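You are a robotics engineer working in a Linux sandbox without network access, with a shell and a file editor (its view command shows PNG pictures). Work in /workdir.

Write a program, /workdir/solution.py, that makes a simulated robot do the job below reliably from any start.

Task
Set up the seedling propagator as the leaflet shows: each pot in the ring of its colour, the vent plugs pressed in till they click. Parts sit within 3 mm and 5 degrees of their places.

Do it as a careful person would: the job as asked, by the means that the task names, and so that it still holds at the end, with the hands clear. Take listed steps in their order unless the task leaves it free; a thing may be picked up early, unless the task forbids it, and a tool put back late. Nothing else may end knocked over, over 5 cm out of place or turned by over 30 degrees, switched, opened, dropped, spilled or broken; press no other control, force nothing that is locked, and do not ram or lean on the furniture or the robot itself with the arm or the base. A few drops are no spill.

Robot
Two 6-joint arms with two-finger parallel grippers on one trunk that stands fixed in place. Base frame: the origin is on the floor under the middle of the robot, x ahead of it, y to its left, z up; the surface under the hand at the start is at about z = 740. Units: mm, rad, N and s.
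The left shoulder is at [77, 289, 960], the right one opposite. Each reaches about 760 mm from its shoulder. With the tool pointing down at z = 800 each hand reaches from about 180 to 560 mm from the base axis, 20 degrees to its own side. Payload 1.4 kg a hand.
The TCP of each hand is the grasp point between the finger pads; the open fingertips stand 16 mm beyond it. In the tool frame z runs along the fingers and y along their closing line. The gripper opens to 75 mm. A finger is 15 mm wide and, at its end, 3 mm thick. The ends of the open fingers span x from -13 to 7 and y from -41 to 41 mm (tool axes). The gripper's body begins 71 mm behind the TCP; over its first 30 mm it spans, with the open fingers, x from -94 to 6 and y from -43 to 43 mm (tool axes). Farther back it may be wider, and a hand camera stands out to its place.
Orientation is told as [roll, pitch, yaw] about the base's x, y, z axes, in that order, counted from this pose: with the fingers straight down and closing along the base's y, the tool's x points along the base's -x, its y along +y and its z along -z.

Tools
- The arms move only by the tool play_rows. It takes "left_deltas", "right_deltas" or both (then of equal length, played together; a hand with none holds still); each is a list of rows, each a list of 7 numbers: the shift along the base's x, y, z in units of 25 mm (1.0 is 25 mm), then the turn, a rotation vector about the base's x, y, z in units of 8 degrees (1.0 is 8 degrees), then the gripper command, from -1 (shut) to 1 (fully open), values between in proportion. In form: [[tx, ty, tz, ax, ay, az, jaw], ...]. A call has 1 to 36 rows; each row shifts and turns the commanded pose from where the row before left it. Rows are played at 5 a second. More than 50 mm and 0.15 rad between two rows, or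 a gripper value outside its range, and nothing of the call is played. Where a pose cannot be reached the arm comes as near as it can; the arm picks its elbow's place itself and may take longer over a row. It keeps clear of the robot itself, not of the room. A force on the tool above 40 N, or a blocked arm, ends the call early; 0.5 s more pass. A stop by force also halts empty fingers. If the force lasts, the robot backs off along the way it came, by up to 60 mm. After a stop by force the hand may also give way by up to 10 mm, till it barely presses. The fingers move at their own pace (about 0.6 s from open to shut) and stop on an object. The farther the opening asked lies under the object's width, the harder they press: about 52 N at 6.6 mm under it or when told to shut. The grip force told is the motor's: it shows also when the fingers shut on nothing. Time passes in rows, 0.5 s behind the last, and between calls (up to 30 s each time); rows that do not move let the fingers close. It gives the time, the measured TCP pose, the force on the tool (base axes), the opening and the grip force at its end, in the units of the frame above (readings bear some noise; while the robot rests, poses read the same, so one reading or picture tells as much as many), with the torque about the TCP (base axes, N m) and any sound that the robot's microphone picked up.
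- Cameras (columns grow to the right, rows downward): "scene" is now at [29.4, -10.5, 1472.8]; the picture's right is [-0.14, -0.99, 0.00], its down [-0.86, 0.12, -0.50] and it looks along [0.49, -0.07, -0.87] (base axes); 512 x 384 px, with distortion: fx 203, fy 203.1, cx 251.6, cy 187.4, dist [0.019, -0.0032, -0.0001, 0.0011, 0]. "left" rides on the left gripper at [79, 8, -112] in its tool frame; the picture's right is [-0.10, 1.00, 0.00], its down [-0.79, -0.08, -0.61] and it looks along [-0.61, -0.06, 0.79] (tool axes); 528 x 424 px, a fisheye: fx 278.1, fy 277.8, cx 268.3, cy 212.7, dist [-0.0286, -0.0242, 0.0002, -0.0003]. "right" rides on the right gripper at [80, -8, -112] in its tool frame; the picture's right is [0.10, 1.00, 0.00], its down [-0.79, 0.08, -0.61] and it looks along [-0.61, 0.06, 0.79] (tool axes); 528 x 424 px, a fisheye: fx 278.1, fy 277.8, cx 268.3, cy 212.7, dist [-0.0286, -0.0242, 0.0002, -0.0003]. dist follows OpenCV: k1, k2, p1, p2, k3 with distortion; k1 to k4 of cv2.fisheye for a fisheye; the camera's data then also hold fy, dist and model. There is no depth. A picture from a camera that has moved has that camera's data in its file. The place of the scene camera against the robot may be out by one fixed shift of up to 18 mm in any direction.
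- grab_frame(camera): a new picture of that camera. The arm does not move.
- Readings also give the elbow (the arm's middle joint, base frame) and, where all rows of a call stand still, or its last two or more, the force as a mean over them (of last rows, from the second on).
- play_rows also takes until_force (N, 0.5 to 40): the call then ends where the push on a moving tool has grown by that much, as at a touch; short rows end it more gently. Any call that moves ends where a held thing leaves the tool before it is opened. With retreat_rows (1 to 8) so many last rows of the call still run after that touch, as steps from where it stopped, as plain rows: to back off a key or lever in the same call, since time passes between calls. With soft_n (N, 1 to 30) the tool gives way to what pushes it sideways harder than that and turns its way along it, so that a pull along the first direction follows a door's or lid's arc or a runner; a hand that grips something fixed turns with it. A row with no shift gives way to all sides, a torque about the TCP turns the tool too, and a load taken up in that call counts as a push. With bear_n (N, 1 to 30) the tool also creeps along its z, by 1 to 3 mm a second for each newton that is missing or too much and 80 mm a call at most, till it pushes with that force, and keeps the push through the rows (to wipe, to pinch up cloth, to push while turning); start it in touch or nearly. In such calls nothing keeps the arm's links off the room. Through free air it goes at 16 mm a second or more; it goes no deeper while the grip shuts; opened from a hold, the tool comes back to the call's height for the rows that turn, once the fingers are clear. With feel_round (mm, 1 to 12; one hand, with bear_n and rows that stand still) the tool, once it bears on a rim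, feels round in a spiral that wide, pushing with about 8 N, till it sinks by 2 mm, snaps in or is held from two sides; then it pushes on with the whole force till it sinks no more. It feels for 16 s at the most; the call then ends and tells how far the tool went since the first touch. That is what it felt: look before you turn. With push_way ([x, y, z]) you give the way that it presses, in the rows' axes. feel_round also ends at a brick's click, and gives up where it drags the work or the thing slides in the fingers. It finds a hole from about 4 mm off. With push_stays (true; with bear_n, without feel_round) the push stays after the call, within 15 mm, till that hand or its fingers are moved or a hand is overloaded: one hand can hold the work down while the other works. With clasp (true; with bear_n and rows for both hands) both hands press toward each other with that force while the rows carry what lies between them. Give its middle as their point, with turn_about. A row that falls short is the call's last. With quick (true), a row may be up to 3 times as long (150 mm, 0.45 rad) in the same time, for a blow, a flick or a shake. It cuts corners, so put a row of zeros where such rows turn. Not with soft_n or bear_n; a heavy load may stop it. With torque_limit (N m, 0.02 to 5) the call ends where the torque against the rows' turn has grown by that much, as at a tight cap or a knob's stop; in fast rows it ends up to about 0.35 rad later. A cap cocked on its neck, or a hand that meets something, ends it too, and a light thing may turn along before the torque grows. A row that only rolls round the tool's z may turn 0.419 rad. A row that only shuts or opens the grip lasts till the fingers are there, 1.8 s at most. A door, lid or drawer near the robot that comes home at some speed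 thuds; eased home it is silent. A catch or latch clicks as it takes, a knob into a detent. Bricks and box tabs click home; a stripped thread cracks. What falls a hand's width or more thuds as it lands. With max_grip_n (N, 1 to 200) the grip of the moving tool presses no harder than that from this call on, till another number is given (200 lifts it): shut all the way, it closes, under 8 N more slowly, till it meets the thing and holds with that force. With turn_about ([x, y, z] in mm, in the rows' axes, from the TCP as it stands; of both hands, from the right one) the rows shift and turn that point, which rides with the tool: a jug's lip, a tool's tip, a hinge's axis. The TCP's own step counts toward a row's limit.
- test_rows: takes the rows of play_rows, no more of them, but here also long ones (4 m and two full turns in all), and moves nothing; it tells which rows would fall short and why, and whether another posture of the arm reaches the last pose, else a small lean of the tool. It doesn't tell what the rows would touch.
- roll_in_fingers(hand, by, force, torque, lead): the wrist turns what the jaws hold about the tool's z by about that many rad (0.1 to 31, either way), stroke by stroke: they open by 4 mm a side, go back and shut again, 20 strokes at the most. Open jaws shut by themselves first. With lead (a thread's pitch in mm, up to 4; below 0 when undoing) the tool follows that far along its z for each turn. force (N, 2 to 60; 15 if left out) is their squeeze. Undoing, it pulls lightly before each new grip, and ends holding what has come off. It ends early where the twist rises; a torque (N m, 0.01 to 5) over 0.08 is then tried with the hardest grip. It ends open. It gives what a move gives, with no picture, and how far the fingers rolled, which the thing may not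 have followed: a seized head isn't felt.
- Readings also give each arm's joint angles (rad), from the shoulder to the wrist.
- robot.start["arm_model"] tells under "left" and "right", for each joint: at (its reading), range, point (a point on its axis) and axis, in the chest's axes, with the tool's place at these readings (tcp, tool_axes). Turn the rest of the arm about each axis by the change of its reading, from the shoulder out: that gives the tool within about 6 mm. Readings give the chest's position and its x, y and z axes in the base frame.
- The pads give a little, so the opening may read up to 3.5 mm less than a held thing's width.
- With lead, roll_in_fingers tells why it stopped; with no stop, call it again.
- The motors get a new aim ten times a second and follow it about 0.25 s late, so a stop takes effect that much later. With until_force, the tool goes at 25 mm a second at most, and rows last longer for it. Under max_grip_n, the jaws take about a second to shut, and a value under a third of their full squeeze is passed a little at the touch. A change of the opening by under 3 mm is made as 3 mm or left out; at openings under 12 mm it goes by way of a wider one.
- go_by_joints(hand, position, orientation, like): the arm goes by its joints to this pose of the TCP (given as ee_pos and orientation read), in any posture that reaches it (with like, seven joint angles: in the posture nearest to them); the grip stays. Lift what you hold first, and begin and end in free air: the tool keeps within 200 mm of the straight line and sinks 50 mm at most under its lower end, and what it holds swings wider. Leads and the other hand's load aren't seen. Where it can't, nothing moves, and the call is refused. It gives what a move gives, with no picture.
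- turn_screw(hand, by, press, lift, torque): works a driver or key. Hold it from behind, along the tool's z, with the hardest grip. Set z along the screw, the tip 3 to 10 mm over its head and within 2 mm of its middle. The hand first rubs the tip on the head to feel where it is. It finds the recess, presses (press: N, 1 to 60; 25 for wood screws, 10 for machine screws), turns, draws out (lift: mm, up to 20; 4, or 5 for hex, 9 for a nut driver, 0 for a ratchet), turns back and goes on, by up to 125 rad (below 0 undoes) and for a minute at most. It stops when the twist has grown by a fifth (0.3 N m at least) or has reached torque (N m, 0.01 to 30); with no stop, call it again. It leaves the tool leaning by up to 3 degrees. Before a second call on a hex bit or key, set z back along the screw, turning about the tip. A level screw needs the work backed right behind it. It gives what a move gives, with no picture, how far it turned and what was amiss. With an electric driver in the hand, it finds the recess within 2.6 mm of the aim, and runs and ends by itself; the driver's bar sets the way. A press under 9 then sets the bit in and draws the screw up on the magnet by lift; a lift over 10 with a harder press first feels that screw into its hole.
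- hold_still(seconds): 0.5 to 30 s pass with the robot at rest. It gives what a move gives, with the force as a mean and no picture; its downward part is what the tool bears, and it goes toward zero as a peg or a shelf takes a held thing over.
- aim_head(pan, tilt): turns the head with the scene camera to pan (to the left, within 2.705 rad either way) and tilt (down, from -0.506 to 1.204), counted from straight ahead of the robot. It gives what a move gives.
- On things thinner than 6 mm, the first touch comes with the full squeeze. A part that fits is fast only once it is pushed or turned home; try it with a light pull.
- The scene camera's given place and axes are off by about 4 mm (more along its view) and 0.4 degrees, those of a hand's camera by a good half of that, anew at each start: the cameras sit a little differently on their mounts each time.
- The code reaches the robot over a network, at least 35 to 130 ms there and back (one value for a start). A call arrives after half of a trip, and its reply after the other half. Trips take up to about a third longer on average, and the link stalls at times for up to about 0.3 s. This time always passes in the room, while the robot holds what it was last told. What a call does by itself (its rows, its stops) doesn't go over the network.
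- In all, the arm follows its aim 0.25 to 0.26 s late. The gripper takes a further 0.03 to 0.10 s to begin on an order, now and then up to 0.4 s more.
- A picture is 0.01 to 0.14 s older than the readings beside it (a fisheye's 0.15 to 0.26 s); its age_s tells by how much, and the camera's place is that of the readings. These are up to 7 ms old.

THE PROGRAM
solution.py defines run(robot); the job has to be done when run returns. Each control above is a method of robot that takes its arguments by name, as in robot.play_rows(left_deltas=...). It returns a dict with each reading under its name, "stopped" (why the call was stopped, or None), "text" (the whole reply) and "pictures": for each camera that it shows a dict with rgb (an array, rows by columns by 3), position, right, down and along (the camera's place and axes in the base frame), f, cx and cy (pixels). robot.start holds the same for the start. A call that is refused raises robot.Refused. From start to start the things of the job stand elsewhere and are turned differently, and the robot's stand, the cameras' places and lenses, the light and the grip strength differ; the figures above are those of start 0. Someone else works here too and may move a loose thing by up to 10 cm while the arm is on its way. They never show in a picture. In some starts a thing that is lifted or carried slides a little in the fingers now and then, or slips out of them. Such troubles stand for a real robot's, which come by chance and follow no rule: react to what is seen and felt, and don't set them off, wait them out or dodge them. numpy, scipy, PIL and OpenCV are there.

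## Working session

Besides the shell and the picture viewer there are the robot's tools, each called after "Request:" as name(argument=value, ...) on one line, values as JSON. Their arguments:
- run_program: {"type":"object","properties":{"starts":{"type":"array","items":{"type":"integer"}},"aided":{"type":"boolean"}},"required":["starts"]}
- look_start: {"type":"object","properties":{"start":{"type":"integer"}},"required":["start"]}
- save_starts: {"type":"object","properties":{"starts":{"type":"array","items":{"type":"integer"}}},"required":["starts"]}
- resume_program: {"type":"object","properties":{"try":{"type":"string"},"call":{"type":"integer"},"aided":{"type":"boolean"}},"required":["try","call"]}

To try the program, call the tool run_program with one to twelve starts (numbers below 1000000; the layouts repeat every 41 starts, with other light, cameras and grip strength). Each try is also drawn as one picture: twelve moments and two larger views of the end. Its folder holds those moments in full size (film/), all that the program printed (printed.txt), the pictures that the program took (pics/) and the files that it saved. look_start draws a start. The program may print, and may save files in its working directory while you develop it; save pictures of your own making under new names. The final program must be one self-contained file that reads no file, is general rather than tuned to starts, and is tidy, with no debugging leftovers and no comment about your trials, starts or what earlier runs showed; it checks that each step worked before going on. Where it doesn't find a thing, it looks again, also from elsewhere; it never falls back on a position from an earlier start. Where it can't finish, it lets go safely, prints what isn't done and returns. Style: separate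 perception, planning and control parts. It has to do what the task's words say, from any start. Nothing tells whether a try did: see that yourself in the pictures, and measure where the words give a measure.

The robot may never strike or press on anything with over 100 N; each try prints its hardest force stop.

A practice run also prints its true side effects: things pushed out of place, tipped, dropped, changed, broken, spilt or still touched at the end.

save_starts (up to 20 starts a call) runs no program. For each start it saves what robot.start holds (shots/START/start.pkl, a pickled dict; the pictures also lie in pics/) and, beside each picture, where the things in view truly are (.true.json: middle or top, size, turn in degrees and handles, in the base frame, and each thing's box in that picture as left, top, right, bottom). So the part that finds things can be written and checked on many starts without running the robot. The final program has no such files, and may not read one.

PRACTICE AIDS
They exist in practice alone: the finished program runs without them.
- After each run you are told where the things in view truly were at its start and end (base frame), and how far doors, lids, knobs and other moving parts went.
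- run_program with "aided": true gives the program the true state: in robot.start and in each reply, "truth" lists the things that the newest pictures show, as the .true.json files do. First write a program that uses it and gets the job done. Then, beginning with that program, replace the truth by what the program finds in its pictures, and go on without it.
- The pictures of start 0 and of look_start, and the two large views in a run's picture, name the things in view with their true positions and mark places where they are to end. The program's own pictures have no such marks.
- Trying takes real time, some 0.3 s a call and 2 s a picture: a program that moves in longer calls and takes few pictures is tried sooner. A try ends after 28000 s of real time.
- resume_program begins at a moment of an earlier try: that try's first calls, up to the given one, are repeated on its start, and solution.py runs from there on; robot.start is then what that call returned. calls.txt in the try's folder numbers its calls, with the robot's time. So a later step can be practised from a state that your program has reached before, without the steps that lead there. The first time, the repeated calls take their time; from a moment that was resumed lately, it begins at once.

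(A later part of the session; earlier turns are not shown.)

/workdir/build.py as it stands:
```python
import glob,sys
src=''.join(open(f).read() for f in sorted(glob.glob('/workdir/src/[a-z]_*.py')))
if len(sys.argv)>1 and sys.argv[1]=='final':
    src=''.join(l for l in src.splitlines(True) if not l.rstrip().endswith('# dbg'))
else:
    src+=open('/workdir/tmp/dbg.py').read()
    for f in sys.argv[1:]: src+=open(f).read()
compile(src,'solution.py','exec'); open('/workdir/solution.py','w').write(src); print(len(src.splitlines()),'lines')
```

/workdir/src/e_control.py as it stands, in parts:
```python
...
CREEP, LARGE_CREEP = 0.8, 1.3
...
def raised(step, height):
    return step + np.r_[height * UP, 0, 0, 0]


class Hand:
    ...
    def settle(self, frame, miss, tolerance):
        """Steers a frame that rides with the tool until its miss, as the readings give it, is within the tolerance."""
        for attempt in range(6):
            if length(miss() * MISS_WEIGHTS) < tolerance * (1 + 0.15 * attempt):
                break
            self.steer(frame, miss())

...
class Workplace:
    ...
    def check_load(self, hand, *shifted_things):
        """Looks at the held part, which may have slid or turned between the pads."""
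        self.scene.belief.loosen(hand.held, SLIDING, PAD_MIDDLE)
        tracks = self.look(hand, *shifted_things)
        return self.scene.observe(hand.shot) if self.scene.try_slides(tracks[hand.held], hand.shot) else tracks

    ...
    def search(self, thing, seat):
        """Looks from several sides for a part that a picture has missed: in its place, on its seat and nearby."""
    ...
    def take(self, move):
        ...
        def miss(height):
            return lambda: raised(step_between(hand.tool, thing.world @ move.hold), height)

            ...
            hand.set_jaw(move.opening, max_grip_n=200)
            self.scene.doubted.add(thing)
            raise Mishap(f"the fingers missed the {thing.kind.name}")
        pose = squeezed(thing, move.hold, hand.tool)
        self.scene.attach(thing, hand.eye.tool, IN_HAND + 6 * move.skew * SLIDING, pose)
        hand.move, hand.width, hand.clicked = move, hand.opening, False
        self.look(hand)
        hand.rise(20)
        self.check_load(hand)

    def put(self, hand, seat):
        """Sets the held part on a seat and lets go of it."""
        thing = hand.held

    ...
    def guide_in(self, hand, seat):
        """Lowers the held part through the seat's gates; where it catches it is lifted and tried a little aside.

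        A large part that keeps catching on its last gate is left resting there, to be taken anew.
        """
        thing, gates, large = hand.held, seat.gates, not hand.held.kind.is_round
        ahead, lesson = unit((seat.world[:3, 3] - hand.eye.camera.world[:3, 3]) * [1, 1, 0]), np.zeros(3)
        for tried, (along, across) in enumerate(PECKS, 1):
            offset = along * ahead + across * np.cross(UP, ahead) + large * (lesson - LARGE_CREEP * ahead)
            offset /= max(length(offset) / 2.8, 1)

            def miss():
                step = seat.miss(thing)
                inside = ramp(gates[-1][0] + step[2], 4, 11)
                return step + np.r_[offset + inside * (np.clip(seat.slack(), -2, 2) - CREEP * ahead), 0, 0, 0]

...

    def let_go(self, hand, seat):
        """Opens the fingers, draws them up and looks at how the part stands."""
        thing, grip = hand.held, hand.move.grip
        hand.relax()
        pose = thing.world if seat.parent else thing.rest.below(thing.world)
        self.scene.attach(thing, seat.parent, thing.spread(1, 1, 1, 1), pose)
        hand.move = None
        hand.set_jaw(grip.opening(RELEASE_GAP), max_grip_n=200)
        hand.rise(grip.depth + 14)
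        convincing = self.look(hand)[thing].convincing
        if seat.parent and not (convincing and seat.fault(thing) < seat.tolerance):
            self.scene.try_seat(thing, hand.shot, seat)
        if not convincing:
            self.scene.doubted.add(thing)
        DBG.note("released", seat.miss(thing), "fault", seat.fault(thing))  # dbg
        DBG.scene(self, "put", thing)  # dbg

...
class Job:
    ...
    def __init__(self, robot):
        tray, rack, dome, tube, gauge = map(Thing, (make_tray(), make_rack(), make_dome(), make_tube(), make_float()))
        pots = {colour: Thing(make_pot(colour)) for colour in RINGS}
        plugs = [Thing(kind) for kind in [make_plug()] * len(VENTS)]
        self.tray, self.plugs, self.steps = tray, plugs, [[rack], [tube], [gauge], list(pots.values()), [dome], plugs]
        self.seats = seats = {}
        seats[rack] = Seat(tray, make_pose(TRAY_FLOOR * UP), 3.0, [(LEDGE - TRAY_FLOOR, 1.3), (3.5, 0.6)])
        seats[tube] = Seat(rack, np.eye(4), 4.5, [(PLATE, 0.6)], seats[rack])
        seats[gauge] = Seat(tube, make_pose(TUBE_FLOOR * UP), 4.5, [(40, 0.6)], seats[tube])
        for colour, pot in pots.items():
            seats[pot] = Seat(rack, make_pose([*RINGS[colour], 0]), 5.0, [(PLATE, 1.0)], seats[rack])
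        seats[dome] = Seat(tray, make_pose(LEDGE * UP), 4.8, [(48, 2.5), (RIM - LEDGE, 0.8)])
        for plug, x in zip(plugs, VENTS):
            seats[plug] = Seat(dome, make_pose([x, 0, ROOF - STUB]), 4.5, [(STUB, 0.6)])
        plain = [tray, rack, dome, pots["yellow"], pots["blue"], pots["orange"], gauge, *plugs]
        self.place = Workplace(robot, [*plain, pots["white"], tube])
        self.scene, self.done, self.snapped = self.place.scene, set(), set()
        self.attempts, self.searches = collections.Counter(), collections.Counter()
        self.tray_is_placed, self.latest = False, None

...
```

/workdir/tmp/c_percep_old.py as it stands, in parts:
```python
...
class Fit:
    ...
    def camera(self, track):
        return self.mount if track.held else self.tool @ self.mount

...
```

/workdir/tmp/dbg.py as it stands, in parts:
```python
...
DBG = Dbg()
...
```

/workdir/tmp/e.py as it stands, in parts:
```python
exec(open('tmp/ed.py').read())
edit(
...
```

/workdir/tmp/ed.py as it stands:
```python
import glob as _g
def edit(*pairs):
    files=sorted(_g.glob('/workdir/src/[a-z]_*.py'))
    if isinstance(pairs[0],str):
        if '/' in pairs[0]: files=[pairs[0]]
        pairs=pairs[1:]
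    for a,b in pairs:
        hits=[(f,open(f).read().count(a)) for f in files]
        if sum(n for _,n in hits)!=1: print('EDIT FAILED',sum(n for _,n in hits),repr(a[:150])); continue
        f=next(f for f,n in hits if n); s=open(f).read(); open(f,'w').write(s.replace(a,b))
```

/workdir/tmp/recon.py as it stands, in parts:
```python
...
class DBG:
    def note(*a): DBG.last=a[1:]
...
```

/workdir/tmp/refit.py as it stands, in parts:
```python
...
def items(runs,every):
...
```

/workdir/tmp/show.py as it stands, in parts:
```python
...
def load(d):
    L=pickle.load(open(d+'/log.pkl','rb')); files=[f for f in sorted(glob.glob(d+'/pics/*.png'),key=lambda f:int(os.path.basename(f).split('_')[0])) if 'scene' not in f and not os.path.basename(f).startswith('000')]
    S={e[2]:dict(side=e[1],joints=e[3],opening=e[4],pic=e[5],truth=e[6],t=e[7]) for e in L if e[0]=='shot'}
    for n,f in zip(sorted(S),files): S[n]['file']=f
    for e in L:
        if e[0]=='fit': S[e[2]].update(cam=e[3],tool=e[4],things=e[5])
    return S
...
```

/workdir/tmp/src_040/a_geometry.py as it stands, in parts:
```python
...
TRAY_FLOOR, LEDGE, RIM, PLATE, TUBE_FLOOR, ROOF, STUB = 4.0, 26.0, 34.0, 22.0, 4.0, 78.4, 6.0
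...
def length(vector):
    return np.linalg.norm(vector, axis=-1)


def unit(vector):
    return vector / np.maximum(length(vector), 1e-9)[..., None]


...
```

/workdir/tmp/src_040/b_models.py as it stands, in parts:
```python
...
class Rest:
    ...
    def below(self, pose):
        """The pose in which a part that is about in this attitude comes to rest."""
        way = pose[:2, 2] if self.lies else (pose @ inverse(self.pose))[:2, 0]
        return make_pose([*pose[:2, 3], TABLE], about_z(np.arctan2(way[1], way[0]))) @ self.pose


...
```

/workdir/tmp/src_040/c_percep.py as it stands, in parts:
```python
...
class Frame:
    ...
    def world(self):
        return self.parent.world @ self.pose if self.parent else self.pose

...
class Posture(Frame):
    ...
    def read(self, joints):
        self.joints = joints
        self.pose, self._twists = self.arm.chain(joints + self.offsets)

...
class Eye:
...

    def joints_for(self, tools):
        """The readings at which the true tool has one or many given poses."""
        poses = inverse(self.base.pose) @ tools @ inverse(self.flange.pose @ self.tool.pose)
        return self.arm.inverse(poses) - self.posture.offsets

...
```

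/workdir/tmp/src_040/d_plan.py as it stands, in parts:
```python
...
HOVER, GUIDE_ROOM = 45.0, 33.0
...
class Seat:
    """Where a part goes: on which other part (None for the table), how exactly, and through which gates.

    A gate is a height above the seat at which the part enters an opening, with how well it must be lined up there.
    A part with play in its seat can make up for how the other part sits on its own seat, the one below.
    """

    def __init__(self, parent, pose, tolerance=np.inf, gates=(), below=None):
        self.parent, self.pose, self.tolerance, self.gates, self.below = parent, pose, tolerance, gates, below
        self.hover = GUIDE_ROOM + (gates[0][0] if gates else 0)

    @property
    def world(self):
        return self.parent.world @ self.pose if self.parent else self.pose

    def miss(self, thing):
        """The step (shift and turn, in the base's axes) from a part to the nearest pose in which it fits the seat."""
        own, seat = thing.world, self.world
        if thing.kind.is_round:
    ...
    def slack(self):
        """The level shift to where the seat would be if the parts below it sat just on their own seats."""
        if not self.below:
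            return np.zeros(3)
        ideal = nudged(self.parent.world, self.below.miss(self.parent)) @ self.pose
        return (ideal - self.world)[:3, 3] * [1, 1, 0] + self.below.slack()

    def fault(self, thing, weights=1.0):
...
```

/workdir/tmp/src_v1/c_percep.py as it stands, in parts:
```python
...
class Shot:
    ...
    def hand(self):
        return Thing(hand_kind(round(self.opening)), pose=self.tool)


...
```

```bash
cd /workdir; export OMP_NUM_THREADS=1 OPENBLAS_NUM_THREADS=1; cat > tmp/rackoff.py <<'EOF'
import sys,glob,pickle,re,numpy as np
np.set_printoptions(precision=2,suppress=True,linewidth=200)
def rot(a): a=np.radians(a); return np.array([[np.cos(a),-np.sin(a)],[np.sin(a),np.cos(a)]])
rows=[]
for d in [x for a in sys.argv[1:] for x in sorted(glob.glob(f'/workdir/runs/{a}*'))]:
    L=pickle.load(open(d+'/log.pkl','rb')); T={}; TT={}; fits={}
    for e in L:
        if e[0]=='shot':
            for t in e[6]: T[t['name']]=t
            TT[e[2]]=dict(T)
        if e[0]=='fit': fits[e[2]]={n:w for n,w,*_ in e[5]}
    tr,ra='green water tray','grey pot rack'; marks={}
    for l in open(d+'/dbg.txt'):
        m=re.search(r'#(\d+) m',l)
        if m: n=int(m.group(1))
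        m=re.search(r'DONE (.*)',l)
        if m: marks[m.group(1)]=n
    pots=sorted(v for k,v in marks.items() if 'pot' in k)
    if len(pots)<4 or 'dome' not in marks: continue
    o=[]
    for n in (marks['rack'],marks['float'],pots[0],pots[3],marks['dome']):
        t=TT[n]; true=np.array(t[ra]['centre'][:2])-t[tr]['centre'][:2]; ty=(t[ra]['yaw']-t[tr]['yaw']+90)%180-90
        f=fits[n]; est=f['rack'][:2,3]-f['tray'][:2,3]; h=lambda w:np.degrees(np.arctan2(w[1,0],w[0,0])); ey=(h(f['rack'])-h(f['tray'])+90)%180-90
        o.append(np.r_[true,ty,est,ey])
    rows.append(o)
A=np.array(rows); print(A.shape)
for i,name in enumerate(['rack','float','pot1','pot4','dome']):
    B=A[:,i]; print(name,'true',B[:,:3].mean(0),B[:,:3].std(0),'est',B[:,3:].mean(0),B[:,3:].std(0),'err',(B[:,3:]-B[:,:3]).mean(0),(B[:,3:]-B[:,:3]).std(0),'corr',np.array([np.corrcoef(B[:,k],B[:,k+3])[0,1] for k in range(3)]), 'vs end',(A[:,-1,:3]-B[:,:3]).std(0))
EOF
python tmp/rackoff.py 034 038 039 041 042
```

```text
(50, 5, 6)
rack true [ 0.12  0.04 -0.04] [0.91 0.8  0.28] est [ 0.29  0.02 -0.01] [0.94 0.74 0.11] err [ 0.17 -0.02  0.03] [0.53 0.57 0.25] corr [0.83 0.73 0.42] vs end [1.42 0.94 0.52]
float true [-0.14 -0.24 -0.02] [1.13 0.93 0.24] est [ 0.13 -0.17 -0.01] [0.85 0.9  0.12] err [0.27 0.07 0.01] [0.68 0.68 0.22] corr [0.8  0.72 0.4 ] vs end [1.04 0.71 0.5 ]
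pot1 true [-0.22 -0.16 -0.06] [1.14 0.88 0.42] est [-0.03 -0.16 -0.01] [0.88 0.81 0.13] err [ 0.19 -0.    0.05] [0.76 0.63 0.41] corr [0.75 0.73 0.2 ] vs end [0.89 0.54 0.54]
pot4 true [-0.36  0.02 -0.12] [1.05 0.71 0.52] est [-0.18  0.03 -0.06] [0.8  0.69 0.25] err [0.18 0.01 0.06] [0.58 0.58 0.44] corr [0.84 0.66 0.52] vs end [0.49 0.42 0.28]
dome true [-0.36  0.   -0.12] [0.97 0.82 0.47] est [-0.44 -0.01 -0.06] [0.89 0.71 0.29] err [-0.08 -0.01  0.06] [0.62 0.58 0.4 ] corr [0.78 0.73 0.55] vs end [0. 0. 0.]
```

```bash
cd /workdir; export OMP_NUM_THREADS=1 OPENBLAS_NUM_THREADS=1; cat > tmp/pottray.py <<'EOF'
import sys,glob,pickle,re,numpy as np
np.set_printoptions(precision=2,suppress=True,linewidth=200)
R={"yellow": (56, 27), "white": (56, -27), "blue": (-56, 27), "orange": (-56, -27)}
def rot(a): a=np.radians(a); return np.array([[np.cos(a),-np.sin(a)],[np.sin(a),np.cos(a)]])
h=lambda w:np.degrees(np.arctan2(w[1,0],w[0,0]))
rows=[]; low=[]
vec=lambda s:np.array([float(x) for x in s.split()])
for d in [x for a in sys.argv[1:] for x in sorted(glob.glob(f'/workdir/runs/{a}*'))]:
    L=pickle.load(open(d+'/log.pkl','rb')); T={}; TT={}; fits={}; cams={}
    for e in L:
        if e[0]=='shot':
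            for t in e[6]: T[t['name']]=t
            TT[e[2]]=dict(T); end=e[2]
        if e[0]=='fit': fits[e[2]]={n:w for n,w,*_ in e[5]}; cams[e[2]]=e[3]; fend=e[2]
    tr,ra='green water tray','grey pot rack'; cur=None; last={}; lows=[]
    for l in open(d+'/dbg.txt'):
        m=re.search(r'MOVE (\w+)',l)
        if m: cur=m.group(1)
        m=re.search(r'#(\d+) m',l)
        if m: n=int(m.group(1))
        if ' entered' in l: lows=[]
        m=re.search(r' lower \S+ \[(.*?)\]',l)
        if m: lows.append(vec(m.group(1)))
        if ' down ' in l: nd=n
        if 'released' in l and cur in R: last[cur]=(nd,n,lows)
    for k,(nd,nr,lows) in last.items():
        m=k+' seedling pot'
        if abs(T[m]['centre'][2]-777.5)>1: continue
        a=fits[nd][k+' pot'][:2,3]-cams[nd][:2,3]; a/=np.linalg.norm(a); M=np.array([a,[-a[1],a[0]]]); o=[]
        for n in (nd,nr,fend):
            t=TT[n]; ty=t[tr]['yaw']; ty+=180*round((t[ra]['yaw']-ty)/180)
            true=np.array(t[m]['centre'][:2])-t[tr]['centre'][:2]-rot(ty)@R[k]
            f=fits[n]; ty=h(f['tray']); ty+=180*round((h(f['rack'])-ty)/180)
            est=f[k+' pot'][:2,3]-f['tray'][:2,3]-rot(ty)@R[k]
            o.append(np.r_[M@true,M@est])
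        rows.append(o); low.append([np.r_[-M@x[:2],-x[2]] for x in lows[-4:]] if len(lows)>=4 else np.full((4,3),np.nan))
A=np.array(rows); print(A.shape)
for i,name in enumerate(['down','released','end']):
    B=A[:,i]; print(name,'true',B[:,:2].mean(0),B[:,:2].std(0),'est',B[:,2:].mean(0),B[:,2:].std(0),'err',(B[:,2:]-B[:,:2]).mean(0),(B[:,2:]-B[:,:2]).std(0),'vs end',(A[:,-1,:2]-B[:,:2]).std(0),'pct',np.percentile(np.hypot(*B[:,:2].T),[50,90,97,100]))
low=np.array(low); print(np.nanmean(low,0)); print(np.nanstd(low,0))
EOF
python tmp/pottray.py 034 038 039 041 042; grep -A22 "MOVE orange" runs/042_start231/dbg.txt | cut -c1-170 | tail -8;  grep -A30 "MOVE orange" runs/042_start231/dbg.txt | cut -c1-170 | tail -8
```

```text
(200, 3, 4)
down true [-0.15  0.29] [1.48 1.17] est [0.52 0.15] [1.29 1.07] err [ 0.68 -0.14] [1.14 0.57] vs end [0.74 0.6 ] pct [1.58 3.   3.52 3.94]
released true [0.2  0.32] [1.49 1.16] est [0.55 0.15] [1.34 1.14] err [ 0.35 -0.16] [0.95 0.71] vs end [0.52 0.46] pct [1.63 3.   3.43 3.9 ]
end true [0.19 0.3 ] [1.41 1.17] est [0.1  0.35] [1.34 1.14] err [-0.09  0.04] [0.74 0.71] vs end [0. 0.] pct [1.52 2.83 3.41 3.93]
[[-0.21  0.07  5.8 ]
 [-0.    0.05  2.51]
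 [ 0.34 -0.03  0.21]
 [ 0.7  -0.04 -0.27]]
[[1.39 0.93 1.96]
 [1.26 0.81 1.8 ]
 [1.16 0.88 1.09]
 [1.16 0.99 0.81]]
 580.1    lower 2.84 [-0.2 -0.1 -7.3][-0.1  0.2  0. ] [-2.8 -0.9  0.5]
 581.6    lower -0.66 [1.4 1.1 1.6][ 0.1  0.2 -0. ] [-0.8 -0.1  0.8]
 582.7    lower -3 [ 1.8 -0.1  0.9][-0.   0.1  0. ] [-2.2 -0.5 -0.1]
 582.7   #103 m7 orange pot 20/0.93 e[ 3.6 -0.9 -0.2]t1.2/1 rack 261/0.69 e[ 3.3 -1.4 -0.2]y0.5t0.1/0
 582.7 down [ 1.3 -0.7 -0.2][-0.   1.3  0. ] fault 2.4 [-2.2 -0.5 -0.1]
 587.3   #104 m3 orange pot 39/0.81 e[ 3.3 -1.7  0.3]t1.4/0 rack 281/0.82 e[ 3.2 -1.4 -0.2]y0.5t0.1/0
 587.3 released [ 1.3 -1.  -0.6][-0.1  1.4  0. ] fault 2.74
 587.3 DONE orange pot
 587.3 SEARCH rack
 598.2   #105 m2 rack 220/0.82 e[ 2.5 -2.1 -0.2]y0.5t0.1/0
 598.2 MOVE dome left w 13 tilt 50 cost 10.21 from [658.  72. 740.] to [520.  38. 740.] skew 0 cpu 134
 613.0   #106 m3 dome 345/0.88 e[ 3.6  0.3 -0. ]y0.2t0.0/0
 614.9   #107 m1 dome 345/0.64 e[ 3.7  0.9 -0. ]y0.2t0.0/0
 619.1   #108 m3 dome 392/0.54 e[ 3.8  1.  -0. ]y0.2t0.0/0
 624.1 grasp miss [-0.5 -1.3 -1.3][-0.1 -0.2 -0.2]
 625.3 closed 13.6 13
```

```bash
cd /workdir; export OMP_NUM_THREADS=1 OPENBLAS_NUM_THREADS=1; cat > tmp/pottray2.py <<'EOF'
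import sys,glob,pickle,re,numpy as np
np.set_printoptions(precision=2,suppress=True,linewidth=200)
R={"yellow": (56, 27), "white": (56, -27), "blue": (-56, 27), "orange": (-56, -27)}
def rot(a): a=np.radians(a); return np.array([[np.cos(a),-np.sin(a)],[np.sin(a),np.cos(a)]])
h=lambda w:np.degrees(np.arctan2(w[1,0],w[0,0]))
rows=[]
for d in [x for a in sys.argv[1:] for x in sorted(glob.glob(f'/workdir/runs/{a}*'))]:
    L=pickle.load(open(d+'/log.pkl','rb')); T={}; TT={}; fits={}; cams={}
    for e in L:
        if e[0]=='shot':
            for t in e[6]: T[t['name']]=t
            TT[e[2]]=dict(T); end=e[2]
        if e[0]=='fit': fits[e[2]]={n:w for n,w,*_ in e[5]}; cams[e[2]]=e[3]; fend=e[2]
    tr,ra='green water tray','grey pot rack'; cur=None; last={}
    for l in open(d+'/dbg.txt'):
        m=re.search(r'MOVE (\w+)',l)
        if m: cur=m.group(1)
        m=re.search(r'#(\d+) m',l)
        if m: n=int(m.group(1))
        if ' down ' in l: nd=n
        if 'released' in l and cur in R: last[cur]=(nd,n)
    for k,(nd,nr) in last.items():
        m=k+' seedling pot'
        if abs(T[m]['centre'][2]-777.5)>1: continue
        a=fits[nd][k+' pot'][:2,3]-cams[nd][:2,3]; slant=np.degrees(np.arctan2(np.linalg.norm(a),cams[nd][2,3]-780)); a/=np.linalg.norm(a); M=np.array([a,[-a[1],a[0]]]); o=[]
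        for n in (nd,nr):
            t=TT[n]; ty=t[tr]['yaw']; ty+=180*round((t[ra]['yaw']-ty)/180)
            true=np.array(t[m]['centre'][:2])-t[tr]['centre'][:2]-rot(ty)@R[k]
            f=fits[n]; ty=h(f['tray']); ty+=180*round((h(f['rack'])-ty)/180); P=f[k+' pot']
            est=P[:2,3]-f['tray'][:2,3]-rot(ty)@R[k]
            o.append(np.r_[M@true,M@est,P[2,3]-f['rack'][2,3],M@P[:2,2]*33,t[m]['centre'][2]-T[m]['centre'][2],slant,t[m]['tilt']])
        rows.append(o)
A=np.array(rows); print(A.shape)
for i,name in enumerate(['down','released']):
    B=A[:,i]; X=np.c_[B[:,2],B[:,4],B[:,5],np.ones(len(B))]
    for y,nm in ((B[:,0],'now'),(A[:,1,0],'released')):
        w=np.linalg.lstsq(X,y,rcond=None)[0]; print(name,nm,'along ~ est,z,lean,1',w,'res',(y-X@w).std().round(2),'raw',(y-B[:,2]).std().round(2))
    X=np.c_[B[:,3],B[:,6],np.ones(len(B))]; y=A[:,1,1]; w=np.linalg.lstsq(X,y,rcond=None)[0]; print('  across',w,(y-X@w).std().round(2))
    print('  mean',B.mean(0),'sd',B.std(0))
EOF
python tmp/pottray2.py 034 038 039 041 042
```

```text
(200, 2, 10)
down now along ~ est,z,lean,1 [ 0.84  0.71  0.64 -0.48] res 0.96 raw 1.14
down released along ~ est,z,lean,1 [ 0.91  0.6   0.57 -0.17] res 0.91 raw 1.04
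  across [0.99 0.83 0.15] 0.57
  mean [-0.15  0.29  0.52  0.15  0.06 -0.25  0.02  0.32 48.03  0.94] sd [ 1.48  1.17  1.29  1.07  0.83  0.39  0.14  0.61 10.1   0.76]
released now along ~ est,z,lean,1 [ 0.99  0.73  1.26 -0.31] res 0.74 raw 0.95
released released along ~ est,z,lean,1 [ 0.99  0.73  1.26 -0.31] res 0.74 raw 0.95
  across [0.95 1.51 0.14] 0.58
  mean [ 0.2   0.32  0.55  0.15  0.34 -0.22  0.02  0.   48.03  0.  ] sd [ 1.49  1.16  1.34  1.14  0.9   0.44  0.25  0.   10.1   0.  ]
```

```bash
cd /workdir; export OMP_NUM_THREADS=1 OPENBLAS_NUM_THREADS=1; cp -r src tmp/src_042; python - <<'EOF'
exec(open('tmp/ed.py').read())
edit(('''    A part with play in its seat can make up for how the other part sits on its own seat, the one below.
    """

    def __init__(self, parent, pose, tolerance=np.inf, gates=(), below=None):
        self.parent, self.pose, self.tolerance, self.gates, self.below = parent, pose, tolerance, gates, below
        self.hover = GUIDE_ROOM + (gates[0][0] if gates else 0)
''','''    A part with play in its seat can make up for how the other part sits on its own seat, the one below; in a roomy
    seat it has to be centred.
    """

    def __init__(self, parent, pose, tolerance=np.inf, gates=(), below=None, roomy=False):
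        self.parent, self.pose, self.tolerance, self.gates, self.below = parent, pose, tolerance, gates, below
        self.roomy, self.hover = roomy, GUIDE_ROOM + (gates[0][0] if gates else 0)
'''),
('''        return (ideal - self.world)[:3, 3] * [1, 1, 0] + self.below.slack()
''','''        return np.clip((ideal - self.world)[:3, 3] * [1, 1, 0] + self.below.slack(), -2, 2)
'''),
('''(np.clip(seat.slack(), -2, 2) - CREEP * ahead)''','''(seat.slack() - CREEP * ahead)'''),
('''        ahead, lesson = unit((seat.world[:3, 3] - hand.eye.camera.world[:3, 3]) * [1, 1, 0]), np.zeros(3)
''','''        ahead, lesson = hand.eye.bearing(seat), np.zeros(3)
'''),
('''    def joints_for(self, tools):
''','''    def bearing(self, frame):
        """The level way from the camera to a frame."""
        return unit((frame.world - self.camera.world)[:3, 3] * [1, 1, 0])

    def joints_for(self, tools):
'''),
('''            self.check_load(hand)
        self.let_go(hand, seat)
''','''            self.check_load(hand)
        if seat.roomy:
            self.centre(hand, seat)
        self.let_go(hand, seat)
'''),
('''    def let_go(self, hand, seat):
''','''    def centre(self, hand, seat):
        """Eases the held part, which stands in its seat, to the middle of its place, just clear of the floor.

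        If it seems to be above the floor, it is farther along the line of sight than it seems.
        """
        height = -seat.miss(hand.held)[2]
        offset = seat.slack() - 0.6 * np.clip(height, -1.5, 1.5) * hand.eye.bearing(seat)
        if height < 3 and length(seat.miss(hand.held)[:2] + offset[:2]) > 0.9:
            hand.settle(hand.held, lambda: raised(seat.miss(hand.held) + np.r_[offset, 0, 0, 0], height + 1), 0.55)
            DBG.note("centred", seat.miss(hand.held) + np.r_[offset, 0, 0, 0], offset, height)  # dbg

    def let_go(self, hand, seat):
'''),
('''5.0, [(PLATE, 1.0)], seats[rack])''','''5.0, [(PLATE, 1.0)], seats[rack], True)'''))
EOF
python build.py; python tmp/smoke.py 028_start6 30 2 2>&1 | tail -2; python tmp/fake.py 3 | cut -c1-200; awk 'length>120 && !/# dbg/' src/*.py
```

```text
2343 lines
 132.4   #30 m2 rack 466/0.90 e[ 0.4 -4.4  0.6]y-0.4t0.1/0

3 sim 552 calls 233 pics 107 cpu 11 ra:r7/15(0.2) tu:l22/10(0.2) fl:r12/25(1.0) bl:r42/15(0.1) ye:r42/15(0.1) wh:l42/15(0.3) or:r42/-10(2.4) do:l47/10(0.0) pl:l28/10(0.0) pl:l28/10(0.0)
```

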